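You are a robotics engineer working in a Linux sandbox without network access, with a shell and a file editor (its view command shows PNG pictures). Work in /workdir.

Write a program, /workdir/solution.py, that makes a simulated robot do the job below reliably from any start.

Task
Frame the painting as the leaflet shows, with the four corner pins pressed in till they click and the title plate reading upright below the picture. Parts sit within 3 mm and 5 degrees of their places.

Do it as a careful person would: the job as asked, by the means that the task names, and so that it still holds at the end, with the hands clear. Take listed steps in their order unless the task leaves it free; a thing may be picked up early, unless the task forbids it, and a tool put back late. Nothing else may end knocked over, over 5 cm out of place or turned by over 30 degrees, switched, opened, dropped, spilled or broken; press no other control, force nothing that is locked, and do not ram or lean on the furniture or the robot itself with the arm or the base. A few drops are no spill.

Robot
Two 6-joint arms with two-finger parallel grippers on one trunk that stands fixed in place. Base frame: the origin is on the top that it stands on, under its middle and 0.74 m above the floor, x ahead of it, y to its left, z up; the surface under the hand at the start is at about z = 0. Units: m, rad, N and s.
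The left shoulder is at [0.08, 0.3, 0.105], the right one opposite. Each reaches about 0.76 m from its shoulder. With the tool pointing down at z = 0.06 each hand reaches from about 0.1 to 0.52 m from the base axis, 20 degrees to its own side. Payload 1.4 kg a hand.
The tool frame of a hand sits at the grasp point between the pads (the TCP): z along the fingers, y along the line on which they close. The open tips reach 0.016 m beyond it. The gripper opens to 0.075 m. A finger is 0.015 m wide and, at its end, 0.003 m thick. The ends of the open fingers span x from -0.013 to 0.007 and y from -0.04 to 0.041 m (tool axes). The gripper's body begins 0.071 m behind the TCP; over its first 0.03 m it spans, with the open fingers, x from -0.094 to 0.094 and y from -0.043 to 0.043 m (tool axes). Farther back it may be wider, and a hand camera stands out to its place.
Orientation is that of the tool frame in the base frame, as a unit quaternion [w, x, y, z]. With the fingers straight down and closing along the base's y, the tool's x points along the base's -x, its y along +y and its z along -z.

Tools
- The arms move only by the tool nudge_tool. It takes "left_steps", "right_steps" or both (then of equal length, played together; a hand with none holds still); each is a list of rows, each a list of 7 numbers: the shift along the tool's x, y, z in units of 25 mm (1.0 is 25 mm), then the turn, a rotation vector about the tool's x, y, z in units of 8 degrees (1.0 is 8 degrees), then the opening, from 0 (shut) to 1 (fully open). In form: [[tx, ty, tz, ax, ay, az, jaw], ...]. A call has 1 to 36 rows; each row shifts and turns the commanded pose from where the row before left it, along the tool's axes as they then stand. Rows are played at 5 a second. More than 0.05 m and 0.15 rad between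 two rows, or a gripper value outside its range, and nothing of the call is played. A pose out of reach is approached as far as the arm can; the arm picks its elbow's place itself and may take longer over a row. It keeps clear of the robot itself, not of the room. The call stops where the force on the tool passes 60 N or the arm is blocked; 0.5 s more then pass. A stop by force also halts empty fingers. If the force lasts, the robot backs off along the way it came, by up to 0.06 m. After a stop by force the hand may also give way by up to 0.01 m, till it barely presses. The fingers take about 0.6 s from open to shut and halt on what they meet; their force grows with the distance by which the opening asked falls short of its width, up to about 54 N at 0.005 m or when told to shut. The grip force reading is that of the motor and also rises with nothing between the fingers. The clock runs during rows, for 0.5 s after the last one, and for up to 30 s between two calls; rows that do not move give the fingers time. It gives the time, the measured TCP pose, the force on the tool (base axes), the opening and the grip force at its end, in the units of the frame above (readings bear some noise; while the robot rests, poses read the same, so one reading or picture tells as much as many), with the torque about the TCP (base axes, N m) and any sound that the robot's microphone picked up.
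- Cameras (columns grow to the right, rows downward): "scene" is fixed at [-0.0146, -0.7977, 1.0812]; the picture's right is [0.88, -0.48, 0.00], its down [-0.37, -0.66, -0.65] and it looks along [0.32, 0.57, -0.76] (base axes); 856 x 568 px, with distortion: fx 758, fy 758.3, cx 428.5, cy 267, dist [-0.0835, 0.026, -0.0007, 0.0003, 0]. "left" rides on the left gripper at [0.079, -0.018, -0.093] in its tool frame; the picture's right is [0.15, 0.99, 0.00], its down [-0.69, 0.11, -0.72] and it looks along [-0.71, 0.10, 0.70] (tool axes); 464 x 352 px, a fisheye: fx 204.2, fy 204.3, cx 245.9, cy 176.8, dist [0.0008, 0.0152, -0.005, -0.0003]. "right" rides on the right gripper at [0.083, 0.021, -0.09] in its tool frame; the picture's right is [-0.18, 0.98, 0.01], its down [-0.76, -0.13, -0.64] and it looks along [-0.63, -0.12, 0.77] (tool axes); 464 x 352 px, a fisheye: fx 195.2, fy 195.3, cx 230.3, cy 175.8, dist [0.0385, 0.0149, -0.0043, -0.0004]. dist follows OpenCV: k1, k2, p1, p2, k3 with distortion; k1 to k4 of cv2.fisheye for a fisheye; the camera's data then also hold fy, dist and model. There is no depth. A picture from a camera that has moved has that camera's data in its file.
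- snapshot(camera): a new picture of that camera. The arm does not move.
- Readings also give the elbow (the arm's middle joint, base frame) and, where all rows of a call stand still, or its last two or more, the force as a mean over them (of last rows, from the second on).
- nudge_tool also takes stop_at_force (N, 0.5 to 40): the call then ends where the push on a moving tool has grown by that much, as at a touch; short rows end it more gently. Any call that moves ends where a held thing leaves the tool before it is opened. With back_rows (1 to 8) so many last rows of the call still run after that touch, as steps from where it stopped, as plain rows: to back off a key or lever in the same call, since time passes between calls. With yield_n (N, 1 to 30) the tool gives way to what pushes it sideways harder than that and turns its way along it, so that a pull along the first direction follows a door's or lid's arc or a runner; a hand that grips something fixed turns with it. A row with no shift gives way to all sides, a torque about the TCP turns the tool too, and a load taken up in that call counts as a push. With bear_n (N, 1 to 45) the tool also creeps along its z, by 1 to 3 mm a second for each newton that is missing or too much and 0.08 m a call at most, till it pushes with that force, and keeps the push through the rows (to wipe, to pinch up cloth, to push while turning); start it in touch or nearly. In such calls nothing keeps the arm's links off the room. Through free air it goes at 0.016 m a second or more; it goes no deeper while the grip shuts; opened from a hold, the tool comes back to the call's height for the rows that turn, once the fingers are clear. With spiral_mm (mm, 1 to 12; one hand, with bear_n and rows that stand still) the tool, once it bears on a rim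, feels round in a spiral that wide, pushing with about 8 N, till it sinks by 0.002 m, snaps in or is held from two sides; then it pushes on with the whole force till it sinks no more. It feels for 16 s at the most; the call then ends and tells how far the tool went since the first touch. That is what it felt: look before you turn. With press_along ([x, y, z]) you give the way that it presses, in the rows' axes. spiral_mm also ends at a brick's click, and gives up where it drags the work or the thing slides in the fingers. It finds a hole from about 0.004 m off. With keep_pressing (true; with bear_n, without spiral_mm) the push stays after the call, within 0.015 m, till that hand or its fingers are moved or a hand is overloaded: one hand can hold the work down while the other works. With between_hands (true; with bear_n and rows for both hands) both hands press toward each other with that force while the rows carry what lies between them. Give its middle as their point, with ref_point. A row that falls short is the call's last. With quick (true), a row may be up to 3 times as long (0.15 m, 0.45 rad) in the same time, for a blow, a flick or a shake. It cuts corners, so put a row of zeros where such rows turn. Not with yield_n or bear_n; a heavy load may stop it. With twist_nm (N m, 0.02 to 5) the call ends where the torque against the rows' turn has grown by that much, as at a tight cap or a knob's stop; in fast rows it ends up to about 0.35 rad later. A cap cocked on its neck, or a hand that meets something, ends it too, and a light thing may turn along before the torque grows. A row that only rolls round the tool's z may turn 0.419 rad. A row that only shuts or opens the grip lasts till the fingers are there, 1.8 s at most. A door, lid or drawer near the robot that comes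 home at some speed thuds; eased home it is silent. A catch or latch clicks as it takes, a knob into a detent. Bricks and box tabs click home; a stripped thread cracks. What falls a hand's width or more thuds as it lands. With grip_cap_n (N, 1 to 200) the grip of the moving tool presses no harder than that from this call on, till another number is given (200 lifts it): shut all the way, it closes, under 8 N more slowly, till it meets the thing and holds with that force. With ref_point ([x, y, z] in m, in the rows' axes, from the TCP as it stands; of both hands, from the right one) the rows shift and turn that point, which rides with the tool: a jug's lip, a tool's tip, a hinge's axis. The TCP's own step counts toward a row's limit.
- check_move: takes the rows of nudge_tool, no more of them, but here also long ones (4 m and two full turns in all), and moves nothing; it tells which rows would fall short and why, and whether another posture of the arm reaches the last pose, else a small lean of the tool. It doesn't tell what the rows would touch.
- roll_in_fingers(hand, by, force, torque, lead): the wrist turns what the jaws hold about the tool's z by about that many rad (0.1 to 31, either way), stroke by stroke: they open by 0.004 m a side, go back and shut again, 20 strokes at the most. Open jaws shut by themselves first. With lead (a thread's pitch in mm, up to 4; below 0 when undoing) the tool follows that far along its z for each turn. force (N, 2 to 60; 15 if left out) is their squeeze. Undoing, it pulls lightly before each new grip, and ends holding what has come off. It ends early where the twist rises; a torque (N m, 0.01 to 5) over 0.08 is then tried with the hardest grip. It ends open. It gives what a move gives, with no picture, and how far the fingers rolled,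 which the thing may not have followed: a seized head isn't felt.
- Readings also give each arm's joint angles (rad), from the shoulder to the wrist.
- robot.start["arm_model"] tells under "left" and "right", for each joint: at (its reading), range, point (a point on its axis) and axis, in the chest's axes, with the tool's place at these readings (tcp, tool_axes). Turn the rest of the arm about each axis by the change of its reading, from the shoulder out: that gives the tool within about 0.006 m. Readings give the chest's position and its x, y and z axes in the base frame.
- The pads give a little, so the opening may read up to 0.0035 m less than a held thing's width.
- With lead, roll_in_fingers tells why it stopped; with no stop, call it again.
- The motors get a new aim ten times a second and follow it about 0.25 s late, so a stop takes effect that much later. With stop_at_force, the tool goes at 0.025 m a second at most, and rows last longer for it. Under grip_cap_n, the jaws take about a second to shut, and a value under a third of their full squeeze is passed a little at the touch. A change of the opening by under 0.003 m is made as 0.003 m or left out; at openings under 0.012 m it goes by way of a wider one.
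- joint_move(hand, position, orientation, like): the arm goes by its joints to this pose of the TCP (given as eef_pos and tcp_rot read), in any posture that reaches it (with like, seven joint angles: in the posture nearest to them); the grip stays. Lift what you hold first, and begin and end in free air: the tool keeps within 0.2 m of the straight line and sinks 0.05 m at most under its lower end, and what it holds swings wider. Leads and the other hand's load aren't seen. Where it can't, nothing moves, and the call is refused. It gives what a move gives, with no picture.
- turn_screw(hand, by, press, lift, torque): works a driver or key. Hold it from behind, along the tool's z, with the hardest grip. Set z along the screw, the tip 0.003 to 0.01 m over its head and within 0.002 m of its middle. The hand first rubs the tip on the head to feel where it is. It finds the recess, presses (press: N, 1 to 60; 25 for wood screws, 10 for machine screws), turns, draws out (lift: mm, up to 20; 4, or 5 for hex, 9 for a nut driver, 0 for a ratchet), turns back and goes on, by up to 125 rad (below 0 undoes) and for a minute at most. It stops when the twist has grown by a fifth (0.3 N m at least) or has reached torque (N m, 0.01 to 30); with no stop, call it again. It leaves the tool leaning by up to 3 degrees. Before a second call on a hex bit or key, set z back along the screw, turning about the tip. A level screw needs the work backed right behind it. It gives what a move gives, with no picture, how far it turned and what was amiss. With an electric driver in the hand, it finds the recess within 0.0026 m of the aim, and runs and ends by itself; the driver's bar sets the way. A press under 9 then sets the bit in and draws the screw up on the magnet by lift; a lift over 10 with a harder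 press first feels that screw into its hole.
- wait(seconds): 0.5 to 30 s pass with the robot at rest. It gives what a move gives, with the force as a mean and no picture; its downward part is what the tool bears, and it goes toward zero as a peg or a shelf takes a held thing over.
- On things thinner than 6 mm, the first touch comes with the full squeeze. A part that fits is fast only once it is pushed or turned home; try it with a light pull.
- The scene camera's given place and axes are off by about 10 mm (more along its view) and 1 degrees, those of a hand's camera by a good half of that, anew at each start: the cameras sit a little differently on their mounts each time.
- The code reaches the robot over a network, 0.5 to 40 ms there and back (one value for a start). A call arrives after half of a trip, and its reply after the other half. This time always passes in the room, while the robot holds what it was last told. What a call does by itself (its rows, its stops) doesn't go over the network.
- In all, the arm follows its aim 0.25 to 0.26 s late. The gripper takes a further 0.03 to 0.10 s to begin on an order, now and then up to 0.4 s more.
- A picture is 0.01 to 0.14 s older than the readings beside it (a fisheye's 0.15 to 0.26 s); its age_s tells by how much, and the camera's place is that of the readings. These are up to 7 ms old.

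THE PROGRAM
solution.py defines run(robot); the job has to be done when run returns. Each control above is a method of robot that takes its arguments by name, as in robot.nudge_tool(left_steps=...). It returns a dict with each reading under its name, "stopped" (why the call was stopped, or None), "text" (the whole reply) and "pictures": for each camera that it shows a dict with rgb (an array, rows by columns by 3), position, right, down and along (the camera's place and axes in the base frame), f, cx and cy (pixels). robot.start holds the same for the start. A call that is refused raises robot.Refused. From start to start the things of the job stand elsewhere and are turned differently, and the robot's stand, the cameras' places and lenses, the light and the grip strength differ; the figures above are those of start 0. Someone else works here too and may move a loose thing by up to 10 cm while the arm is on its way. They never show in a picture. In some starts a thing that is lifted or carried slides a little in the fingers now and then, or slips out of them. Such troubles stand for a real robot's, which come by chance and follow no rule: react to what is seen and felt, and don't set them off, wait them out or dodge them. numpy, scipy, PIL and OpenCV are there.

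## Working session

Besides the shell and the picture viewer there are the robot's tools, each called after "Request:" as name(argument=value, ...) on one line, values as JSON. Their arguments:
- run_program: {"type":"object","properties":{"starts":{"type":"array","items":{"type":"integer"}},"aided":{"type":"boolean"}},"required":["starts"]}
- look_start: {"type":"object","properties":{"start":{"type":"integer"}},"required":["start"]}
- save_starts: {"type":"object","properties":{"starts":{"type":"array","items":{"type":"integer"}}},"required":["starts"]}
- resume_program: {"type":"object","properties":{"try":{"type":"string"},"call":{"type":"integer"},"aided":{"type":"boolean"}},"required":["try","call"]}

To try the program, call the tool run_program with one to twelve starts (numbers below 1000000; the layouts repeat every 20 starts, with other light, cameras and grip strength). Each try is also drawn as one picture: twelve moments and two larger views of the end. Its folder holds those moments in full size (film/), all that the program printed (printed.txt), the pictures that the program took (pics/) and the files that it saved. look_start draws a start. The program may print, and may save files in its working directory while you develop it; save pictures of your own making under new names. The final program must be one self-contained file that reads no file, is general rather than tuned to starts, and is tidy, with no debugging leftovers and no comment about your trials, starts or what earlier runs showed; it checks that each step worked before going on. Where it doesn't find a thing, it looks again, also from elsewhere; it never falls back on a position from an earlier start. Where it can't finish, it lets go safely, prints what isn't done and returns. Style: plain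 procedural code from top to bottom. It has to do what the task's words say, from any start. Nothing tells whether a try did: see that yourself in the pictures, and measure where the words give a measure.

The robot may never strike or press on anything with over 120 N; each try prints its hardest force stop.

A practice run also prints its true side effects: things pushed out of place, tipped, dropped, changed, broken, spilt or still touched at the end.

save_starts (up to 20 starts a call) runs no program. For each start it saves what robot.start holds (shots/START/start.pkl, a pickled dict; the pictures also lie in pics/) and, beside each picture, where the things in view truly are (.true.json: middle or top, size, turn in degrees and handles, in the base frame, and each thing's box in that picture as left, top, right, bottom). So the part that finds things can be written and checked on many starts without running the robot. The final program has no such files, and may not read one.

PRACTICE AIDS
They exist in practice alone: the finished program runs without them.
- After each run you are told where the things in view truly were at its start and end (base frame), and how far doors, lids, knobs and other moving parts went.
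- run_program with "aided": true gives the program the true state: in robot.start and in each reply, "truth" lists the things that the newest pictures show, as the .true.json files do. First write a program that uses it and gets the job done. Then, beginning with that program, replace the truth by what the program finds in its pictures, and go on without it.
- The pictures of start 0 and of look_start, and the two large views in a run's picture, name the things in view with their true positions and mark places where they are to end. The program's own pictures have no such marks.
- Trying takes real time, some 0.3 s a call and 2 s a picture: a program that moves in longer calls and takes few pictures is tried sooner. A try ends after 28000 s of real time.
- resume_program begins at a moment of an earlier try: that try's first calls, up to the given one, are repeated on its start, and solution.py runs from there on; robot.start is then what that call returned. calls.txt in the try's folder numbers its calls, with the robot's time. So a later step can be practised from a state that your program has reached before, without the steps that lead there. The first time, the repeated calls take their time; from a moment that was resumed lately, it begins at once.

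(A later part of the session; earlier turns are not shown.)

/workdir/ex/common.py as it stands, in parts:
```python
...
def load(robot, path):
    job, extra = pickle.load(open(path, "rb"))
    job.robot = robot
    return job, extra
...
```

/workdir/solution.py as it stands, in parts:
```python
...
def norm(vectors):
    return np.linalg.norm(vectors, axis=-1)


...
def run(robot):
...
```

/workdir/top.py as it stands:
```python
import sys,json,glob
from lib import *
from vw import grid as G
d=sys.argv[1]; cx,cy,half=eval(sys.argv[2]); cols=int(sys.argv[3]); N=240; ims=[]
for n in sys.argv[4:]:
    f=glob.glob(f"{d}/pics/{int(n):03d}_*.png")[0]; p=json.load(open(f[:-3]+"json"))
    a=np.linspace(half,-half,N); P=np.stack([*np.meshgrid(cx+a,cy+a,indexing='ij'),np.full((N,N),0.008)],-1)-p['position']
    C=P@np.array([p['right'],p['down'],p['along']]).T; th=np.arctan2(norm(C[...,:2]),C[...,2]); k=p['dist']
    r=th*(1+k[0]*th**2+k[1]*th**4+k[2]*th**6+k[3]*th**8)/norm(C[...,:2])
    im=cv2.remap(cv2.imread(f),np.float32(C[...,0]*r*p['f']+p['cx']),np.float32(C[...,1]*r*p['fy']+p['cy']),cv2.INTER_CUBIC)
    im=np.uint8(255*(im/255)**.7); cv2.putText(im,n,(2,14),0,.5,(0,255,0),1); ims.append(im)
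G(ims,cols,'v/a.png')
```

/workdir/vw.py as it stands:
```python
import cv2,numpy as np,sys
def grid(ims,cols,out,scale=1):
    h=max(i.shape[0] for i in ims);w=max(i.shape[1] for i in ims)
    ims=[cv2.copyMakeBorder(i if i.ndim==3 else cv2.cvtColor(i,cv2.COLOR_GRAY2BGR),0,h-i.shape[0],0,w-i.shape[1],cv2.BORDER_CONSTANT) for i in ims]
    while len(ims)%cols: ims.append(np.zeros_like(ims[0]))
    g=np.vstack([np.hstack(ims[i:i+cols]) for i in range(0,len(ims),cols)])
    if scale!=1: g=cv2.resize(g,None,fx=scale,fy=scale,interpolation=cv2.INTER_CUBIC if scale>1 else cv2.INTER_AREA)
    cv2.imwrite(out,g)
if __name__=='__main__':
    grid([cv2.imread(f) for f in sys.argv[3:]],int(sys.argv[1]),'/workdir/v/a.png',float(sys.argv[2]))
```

View /workdir/v/a.png

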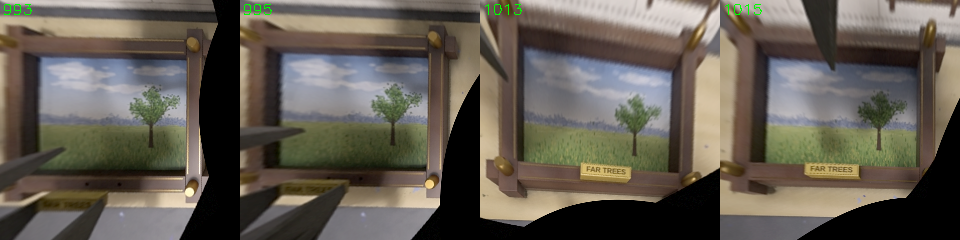

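Request:
run_program(starts=[921,922,923,924,925,926,927,928,929,930])

```text
start 921: the program ran to its end; ended at 1579 s after 736 calls; force stops 0; side effects: none; picture: runs/094_start921/film.png
truly, at the start (base frame, m): drilled frame rail middle [0.265, 0.232, 0.004], turned 1.0 degrees; long frame rail middle [0.363, 0.164, 0.004], turned 173.0 degrees; short frame rail middle [0.38, -0.28, 0.004], turned -177.0 degrees; short frame rail middle [0.247, -0.47, 0.004], turned -99.0 degrees; title plate middle [0.269, 0.334, 0.002], turned 152.0 degrees; corner pin middle [0.484, -0.398, 0.004], turned 48.0 degrees; corner pin middle [0.352, -0.362, 0.004], turned 150.0 degrees; corner pin middle [0.516, -0.464, 0.004], turned 64.0 degrees; corner pin middle [0.349, -0.488, 0.004], turned -137.0 degrees; framing board middle [0.371, -0.074, 0.008], turned -87.0 degrees; mounted painting middle [0.371, -0.074, 0.002], turned -87.0 degrees; framing leaflet middle [0.634, -0.062, 0.116], turned -87.0 degrees
truly, at the end (base frame, m): drilled frame rail middle [0.275, -0.078, 0.013], turned -87.0 degrees; long frame rail middle [0.467, -0.066, 0.013], turned 93.0 degrees; short frame rail middle [0.364, 0.052, 0.013], turned -177.0 degrees; short frame rail middle [0.378, -0.196, 0.013], turned 3.0 degrees; title plate middle [0.275, -0.078, 0.022], turned -88.0 degrees; corner pin middle [0.474, -0.19, 0.016], turned -90.0 degrees; corner pin middle [0.459, 0.057, 0.016], turned 66.0 degrees; corner pin middle [0.282, -0.201, 0.015], turned 119.0 degrees; corner pin middle [0.268, 0.046, 0.016], turned 132.0 degrees; framing board middle [0.371, -0.074, 0.008], turned -87.0 degrees; mounted painting middle [0.371, -0.072, 0.002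], turned -87.0 degrees

start 922: the program ran to its end; ended at 6157 s after 2227 calls; force stops 0; side effects: none; picture: runs/094_start922/film.png
truly, at the start (base frame, m): drilled frame rail middle [0.421, 0.276, 0.012], turned 174.0 degrees; long frame rail middle [0.412, 0.228, 0.012], turned 170.0 degrees; short frame rail middle [0.232, -0.174, 0.012], turned -9.0 degrees; short frame rail middle [0.365, -0.277, 0.012], turned 175.0 degrees; title plate middle [0.316, 0.34, 0.011], turned -10.0 degrees; corner pin middle [0.22, -0.387, 0.011], turned 140.0 degrees; corner pin middle [0.42, -0.403, 0.011], turned -23.0 degrees; corner pin middle [0.445, -0.323, 0.011], turned 137.0 degrees; corner pin middle [0.235, -0.348, 0.011], turned 42.0 degrees; framing board middle [0.392, -0.001, 0.015], turned -96.0 degrees; mounted painting middle [0.392, -0.001, 0.009], turned -96.0 degrees; framing leaflet middle [0.66, -0.031, 0.122], turned -96.0 degrees
truly, at the end (base frame, m): drilled frame rail middle [0.299, 0.01, 0.02], turned 84.0 degrees; long frame rail middle [0.488, -0.01, 0.02], turned 84.0 degrees; short frame rail middle [0.405, 0.122, 0.02], turned -6.0 degrees; short frame rail middle [0.381, -0.122, 0.02], turned 174.0 degrees; title plate middle [0.317, 0.34, 0.011], turned -10.0 degrees; corner pin middle [0.501, 0.113, 0.023], turned -84.0 degrees; corner pin middle [0.417, -0.398, 0.011], turned 67.0 degrees; corner pin middle [0.286, -0.112, 0.023], turned 126.0 degrees; corner pin middle [0.311, 0.132, 0.023], turned -54.0 degrees; framing board middle [0.392, -0.001, 0.015], turned -96.0 degrees
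Beginning the step again: the long rail slipped out of the fingers.
Beginning the step again: the corner pin was not found.
Beginning the step again: the corner pin was not found.
Beginning the step again: the corner pin was not found.
Beginning the step again: the corner pin was not found.
Beginning the step again: the corner pin was not found.
Beginning the step again: the corner pin was not found.
Beginning the step again: the corner pin was not found.
Beginning the step again: the corner pin was not found.
Beginning the step again: the corner pin was not found.
Stopped: the corner pin was not found. Not in place: title plate, corner pin.

start 923: the program ran to its end; ended at 1787 s after 820 calls; force stops 0; side effects: none; picture: runs/094_start923/film.png
truly, at the start (base frame, m): drilled frame rail middle [0.359, 0.25, 0.008], turned 2.0 degrees; long frame rail middle [0.472, 0.341, 0.008], turned -3.0 degrees; short frame rail middle [0.378, -0.168, 0.008], turned -177.0 degrees; short frame rail middle [0.56, -0.376, 0.004], turned 84.0 degrees; title plate middle [0.441, 0.424, 0.007], turned -17.0 degrees; corner pin middle [0.41, -0.263, 0.007], turned 6.0 degrees; corner pin middle [0.427, -0.352, 0.007], turned -157.0 degrees; corner pin middle [0.294, -0.404, 0.003], turned 112.0 degrees; corner pin middle [0.285, -0.231, 0.007], turned 15.0 degrees; mounted painting middle [0.369, 0.036, 0.005], turned -87.0 degrees; framing board middle [0.369, 0.036, 0.011], turned -87.0 degrees; framing leaflet middle [0.63, 0.066, 0.12], turned -88.0 degrees
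truly, at the end (base frame, m): drilled frame rail middle [0.275, 0.032, 0.016], turned -87.0 degrees; long frame rail middle [0.465, 0.041, 0.016], turned -87.0 degrees; short frame rail middle [0.376, -0.086, 0.016], turned -177.0 degrees; short frame rail middle [0.364, 0.16, 0.016], turned -177.0 degrees; title plate middle [0.274, 0.031, 0.025], turned -87.0 degrees; corner pin middle [0.459, 0.164, 0.019], turned -121.0 degrees; corner pin middle [0.268, 0.155, 0.019], turned -113.0 degrees; corner pin middle [0.471, -0.082, 0.019], turned -60.0 degrees; corner pin middle [0.281, -0.091, 0.019], turned 143.0 degrees; mounted painting middle [0.37, 0.036, 0.005], turned -87.0 degrees; framing board middle [0.369, 0.036, 0.011], turned -87.0 degrees

start 924: the program ran to its end; ended at 1871 s after 850 calls; force stops 0; side effects: none; picture: runs/094_start924/film.png
truly, at the start (base frame, m): drilled frame rail middle [0.346, 0.382, 0.009], turned -179.0 degrees; long frame rail middle [0.274, 0.312, 0.009], turned 2.0 degrees; short frame rail middle [0.316, -0.114, 0.009], turned -179.0 degrees; short frame rail middle [0.506, -0.178, 0.009], turned 19.0 degrees; title plate middle [0.42, 0.47, 0.009], turned 26.0 degrees; corner pin middle [0.367, -0.222, 0.009], turned -17.0 degrees; corner pin middle [0.379, -0.321, 0.005], turned 38.0 degrees; corner pin middle [0.231, -0.336, 0.005], turned -164.0 degrees; corner pin middle [0.506, -0.297, 0.009], turned 13.0 degrees; mounted painting middle [0.355, 0.106, 0.007], turned -87.0 degrees; framing board middle [0.355, 0.106, 0.013], turned -87.0 degrees; framing leaflet middle [0.618, 0.121, 0.122], turned -87.0 degrees
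truly, at the end (base frame, m): drilled frame rail middle [0.256, 0.103, 0.018], turned 93.0 degrees; long frame rail middle [0.45, 0.113, 0.018], turned 93.0 degrees; short frame rail middle [0.359, -0.017, 0.018], turned -177.0 degrees; short frame rail middle [0.347, 0.233, 0.018], turned -177.0 degrees; title plate middle [0.256, 0.103, 0.027], turned -87.0 degrees; corner pin middle [0.456, -0.012, 0.021], turned -106.0 degrees; corner pin middle [0.25, 0.228, 0.021], turned -137.0 degrees; corner pin middle [0.262, -0.022, 0.021], turned 145.0 degrees; corner pin middle [0.444, 0.238, 0.021], turned 122.0 degrees; mounted painting middle [0.353, 0.108, 0.007], turned -87.0 degrees; framing board middle [0.355, 0.106, 0.013], turned -87.0 degrees; framing leaflet middle [0.618, 0.121, 0.122], turned -87.0 degrees

start 925: the program ran to its end; ended at 1698 s after 771 calls; force stops 0; side effects: none; picture: runs/094_start925/film.png
truly, at the start (base frame, m): drilled frame rail middle [0.3, 0.179, 0.003], turned 5.0 degrees; long frame rail middle [0.343, 0.25, 0.003], turned 12.0 degrees; short frame rail middle [0.472, -0.287, 0.003], turned 175.0 degrees; short frame rail middle [0.503, -0.354, 0.003], turned -173.0 degrees; title plate middle [0.289, 0.341, 0.003], turned -109.0 degrees; corner pin middle [0.416, -0.448, 0.003], turned 28.0 degrees; corner pin middle [0.236, -0.373, -0.001], turned -154.0 degrees; corner pin middle [0.544, -0.42, 0.003], turned -90.0 degrees; corner pin middle [0.349, -0.38, 0.003], turned -39.0 degrees; framing board middle [0.379, -0.043, 0.007], turned -84.0 degrees; mounted painting middle [0.379, -0.043, 0.001], turned -84.0 degrees; framing leaflet middle [0.641, -0.017, 0.113], turned -84.0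 degrees
truly, at the end (base frame, m): drilled frame rail middle [0.282, -0.054, 0.012], turned -84.0 degrees; long frame rail middle [0.478, -0.032, 0.012], turned -84.0 degrees; short frame rail middle [0.394, -0.17, 0.012], turned -174.0 degrees; short frame rail middle [0.366, 0.084, 0.012], turned -174.0 degrees; title plate middle [0.282, -0.054, 0.021], turned -84.0 degrees; corner pin middle [0.465, 0.094, 0.015], turned -152.0 degrees; corner pin middle [0.492, -0.159, 0.015], turned 88.0 degrees; corner pin middle [0.268, 0.074, 0.015], turned -108.0 degrees; corner pin middle [0.295, -0.18, 0.015], turned 167.0 degrees; framing board middle [0.379, -0.043, 0.007], turned -84.0 degrees; mounted painting middle [0.38, -0.043, 0.001], turned -84.0 degrees
Beginning the step again: the corner pin slipped out of the fingers.

start 926: the program ran to its end; ended at 1987 s after 872 calls; force stops 0; side effects: none; picture: runs/094_start926/film.png
truly, at the start (base frame, m): drilled frame rail middle [0.353, 0.298, 0.004], turned 5.0 degrees; long frame rail middle [0.376, 0.23, 0.004], turned -168.0 degrees; short frame rail middle [0.309, -0.257, 0.004], turned 1.0 degrees; short frame rail middle [0.276, -0.416, 0.004], turned -113.0 degrees; title plate middle [0.297, 0.347, 0.004], turned 167.0 degrees; corner pin middle [0.586, -0.476, 0.0], turned -82.0 degrees; corner pin middle [0.618, -0.385, 0.0], turned -6.0 degrees; corner pin middle [0.444, -0.305, 0.004], turned -18.0 degrees; corner pin middle [0.38, -0.32, 0.004], turned -166.0 degrees; mounted painting middle [0.394, -0.005, 0.002], turned -84.0 degrees; framing board middle [0.394, -0.005, 0.008], turned -84.0 degrees; framing leaflet middle [0.657, 0.023, 0.119],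 turned -84.0 degrees
truly, at the end (base frame, m): drilled frame rail middle [0.298, -0.018, 0.013], turned -84.0 degrees; long frame rail middle [0.495, 0.003, 0.013], turned 96.0 degrees; short frame rail middle [0.383, 0.119, 0.013], turned 6.0 degrees; short frame rail middle [0.409, -0.134, 0.013], turned 6.0 degrees; title plate middle [0.298, -0.019, 0.022], turned -84.0 degrees; corner pin middle [0.285, 0.109, 0.016], turned -107.0 degrees; corner pin middle [0.311, -0.145, 0.016], turned 77.0 degrees; corner pin middle [0.481, 0.13, 0.016], turned 70.0 degrees; corner pin middle [0.508, -0.124, 0.016], turned -73.0 degrees; framing board middle [0.395, -0.008, 0.008], turned -84.0 degrees

start 927: the program ran to its end; ended at 2293 s after 999 calls; force stops 0; side effects: none; picture: runs/094_start927/film.png
truly, at the start (base frame, m): drilled frame rail middle [0.28, 0.37, 0.01], turned -2.0 degrees; long frame rail middle [0.29, 0.299, 0.01], turned 9.0 degrees; short frame rail middle [0.247, -0.155, 0.01], turned -170.0 degrees; short frame rail middle [0.321, -0.224, 0.01], turned -174.0 degrees; title plate middle [0.319, 0.476, 0.01], turned 31.0 degrees; corner pin middle [0.467, -0.171, 0.009], turned 107.0 degrees; corner pin middle [0.523, -0.262, 0.006], turned 142.0 degrees; corner pin middle [0.507, -0.341, 0.006], turned 159.0 degrees; corner pin middle [0.467, -0.368, 0.006], turned 72.0 degrees; framing leaflet middle [0.565, 0.081, 0.122], turned -86.0 degrees; mounted painting middle [0.303, 0.062, 0.008], turned -86.0 degrees; framing board middle [0.303, 0.062, 0.014], turned -86.0 degrees
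truly, at the end (base frame, m): drilled frame rail middle [0.201, 0.056, 0.019], turned -86.0 degrees; long frame rail middle [0.404, 0.071, 0.019], turned -86.0 degrees; short frame rail middle [0.293, 0.194, 0.019], turned 4.0 degrees; short frame rail middle [0.312, -0.068, 0.019], turned -176.0 degrees; title plate middle [0.202, 0.056, 0.028], turned -86.0 degrees; corner pin middle [0.414, -0.061, 0.022], turned -72.0 degrees; corner pin middle [0.211, -0.076, 0.022], turned 99.0 degrees; corner pin middle [0.394, 0.201, 0.022], turned -124.0 degrees; corner pin middle [0.192, 0.186, 0.022], turned -75.0 degrees; mounted painting middle [0.303, 0.063, 0.008], turned -86.0 degrees; framing board middle [0.303, 0.062, 0.014], turned -86.0 degrees; framing leaflet middle [0.568, 0.079, 0.122], turned -86.0 degrees
Beginning the step again: the long rail slipped out of the fingers.
Beginning the step again: the short rail slipped out of the fingers.
Beginning the step again: the short rail does not drop into the notches.

start 928: the program ran to its end; ended at 1962 s after 876 calls; force stops 0; side effects: none; picture: runs/094_start928/film.png
truly, at the start (base frame, m): drilled frame rail middle [0.438, 0.261, 0.007], turned 166.0 degrees; long frame rail middle [0.42, 0.204, 0.007], turned 174.0 degrees; short frame rail middle [0.379, -0.212, 0.007], turned 174.0 degrees; short frame rail middle [0.404, -0.303, 0.007], turned -177.0 degrees; title plate middle [0.505, 0.346, 0.006], turned 128.0 degrees; corner pin middle [0.28, -0.405, 0.006], turned -50.0 degrees; corner pin middle [0.456, -0.178, 0.006], turned 10.0 degrees; corner pin middle [0.207, -0.231, 0.003], turned 48.0 degrees; corner pin middle [0.43, -0.473, 0.003], turned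 -70.0 degrees; framing board middle [0.399, -0.009, 0.011], turned -96.0 degrees; mounted painting middle [0.399, -0.009, 0.005], turned -96.0 degrees; framing leaflet middle [0.661, -0.035, 0.119], turned -96.0 degrees
truly, at the end (base frame, m): drilled frame rail middle [0.303, 0.003, 0.015], turned 85.0 degrees; long frame rail middle [0.494, -0.014, 0.015], turned 85.0 degrees; short frame rail middle [0.41, 0.117, 0.015], turned 175.0 degrees; short frame rail middle [0.387, -0.129, 0.015], turned 175.0 degrees; title plate middle [0.304, 0.003, 0.024], turned -95.0 degrees; corner pin middle [0.482, -0.138, 0.018], turned -89.0 degrees; corner pin middle [0.315, 0.125, 0.018], turned -136.0 degrees; corner pin middle [0.505, 0.108, 0.018], turned 138.0 degrees; corner pin middle [0.292, -0.12, 0.018], turned 105.0 degrees; framing board middle [0.399, -0.009, 0.011], turned -96.0 degrees

start 929: the program ran to its end; ended at 1892 s after 873 calls; force stops 0; side effects: none; picture: runs/094_start929/film.png
truly, at the start (base frame, m): drilled frame rail middle [0.383, 0.301, 0.01], turned 170.0 degrees; long frame rail middle [0.389, 0.21, 0.01], turned 177.0 degrees; short frame rail middle [0.369, -0.232, 0.01], turned 177.0 degrees; short frame rail middle [0.46, -0.347, 0.01], turned -179.0 degrees; title plate middle [0.435, 0.359, 0.012], turned -18.0 degrees; corner pin middle [0.378, -0.42, 0.009], turned -75.0 degrees; corner pin middle [0.233, -0.378, 0.009], turned -103.0 degrees; corner pin middle [0.571, -0.421, 0.006], turned -179.0 degrees; corner pin middle [0.256, -0.189, 0.009], turned -94.0 degrees; framing board middle [0.379, -0.016, 0.014], turned -93.0 degrees; mounted painting middle [0.379, -0.016, 0.007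], turned -93.0 degrees; framing leaflet middle [0.642, -0.028, 0.125], turned -93.0 degrees
truly, at the end (base frame, m): drilled frame rail middle [0.278, -0.011, 0.019], turned 88.0 degrees; long frame rail middle [0.48, -0.019, 0.019], turned 88.0 degrees; short frame rail middle [0.374, -0.145, 0.019], turned 178.0 degrees; short frame rail middle [0.385, 0.115, 0.019], turned 178.0 degrees; title plate middle [0.278, -0.011, 0.028], turned -93.0 degrees; corner pin middle [0.475, -0.15, 0.022], turned -88.0 degrees; corner pin middle [0.273, -0.141, 0.022], turned -64.0 degrees; corner pin middle [0.486, 0.111, 0.022], turned 166.0 degrees; corner pin middle [0.284, 0.119, 0.022], turned -172.0 degrees; framing board middle [0.379, -0.015, 0.014], turned -92.0 degrees; mounted painting middle [0.38, -0.015, 0.007], turned -92.0 degrees

start 930: the program ran to its end; ended at 1603 s after 729 calls; force stops 0; side effects: none; picture: runs/094_start930/film.png
truly, at the start (base frame, m): drilled frame rail middle [0.379, 0.231, 0.012], turned -4.0 degrees; long frame rail middle [0.384, 0.15, 0.012], turned 179.0 degrees; short frame rail middle [0.379, -0.274, 0.012], turned 179.0 degrees; short frame rail middle [0.46, -0.504, 0.011], turned -153.0 degrees; title plate middle [0.458, 0.263, 0.011], turned 4.0 degrees; corner pin middle [0.461, -0.379, 0.011], turned -71.0 degrees; corner pin middle [0.211, -0.116, 0.008], turned -1.0 degrees; corner pin middle [0.166, -0.166, 0.008], turned 176.0 degrees; corner pin middle [0.282, -0.497, 0.008], turned -50.0 degrees; framing board middle [0.381, -0.066, 0.016], turned -91.0 degrees; mounted painting middle [0.381, -0.066, 0.01], turned -91.0 degrees; framing leaflet middle [0.646,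 -0.07, 0.13], turned -91.0 degrees
truly, at the end (base frame, m): drilled frame rail middle [0.285, -0.065, 0.02], turned -91.0 degrees; long frame rail middle [0.478, -0.069, 0.02], turned -91.0 degrees; short frame rail middle [0.384, 0.058, 0.02], turned 179.0 degrees; short frame rail middle [0.379, -0.191, 0.02], turned 179.0 degrees; title plate middle [0.285, -0.065, 0.029], turned -91.0 degrees; corner pin middle [0.287, 0.06, 0.023], turned 141.0 degrees; corner pin middle [0.481, 0.057, 0.023], turned 51.0 degrees; corner pin middle [0.283, -0.189, 0.023], turned 97.0 degrees; corner pin middle [0.476, -0.193, 0.023], turned -91.0 degrees; framing board middle [0.381, -0.066, 0.016], turned -91.0 degrees; mounted painting middle [0.382, -0.066, 0.01], turned -91.0 degrees
```

```bash
cd /workdir && cmp solution.py runs/094_start930/solution.py && echo "solution.py is the tested file"; python3 - <<'EOF'
import glob,json,subprocess,numpy as np
d="runs/094_start922"; sel=[]
for f in sorted(glob.glob(d+"/pics/*right.json"),key=lambda f:int(f.split("/")[-1].split("_")[0]))[-200:]:
    p=json.load(open(f)); v=np.array([.417,-.398,0.01])-p['position']; n=np.linalg.norm(v)
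    if v@p['along']/n>.75 and n<.3: sel.append(f.split("/")[-1].split("_")[0])
subprocess.run(["python3","top.py",d,"(0.417,-0.398,0.1)","5",*sel[::max(1,len(sel)//5)][:5]])
EOF
```

```text
solution.py is the tested file
```

View /workdir/v/a.png

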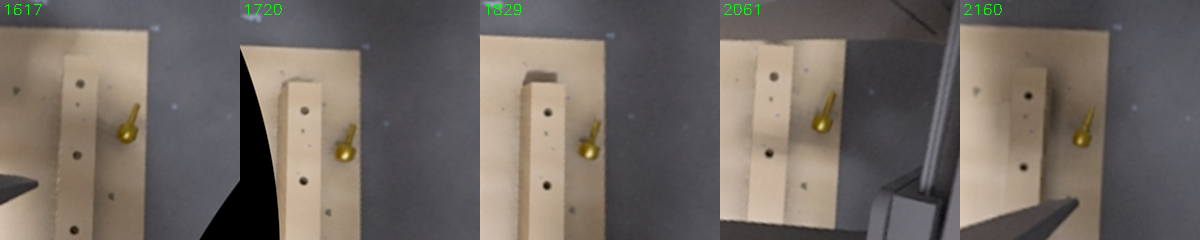

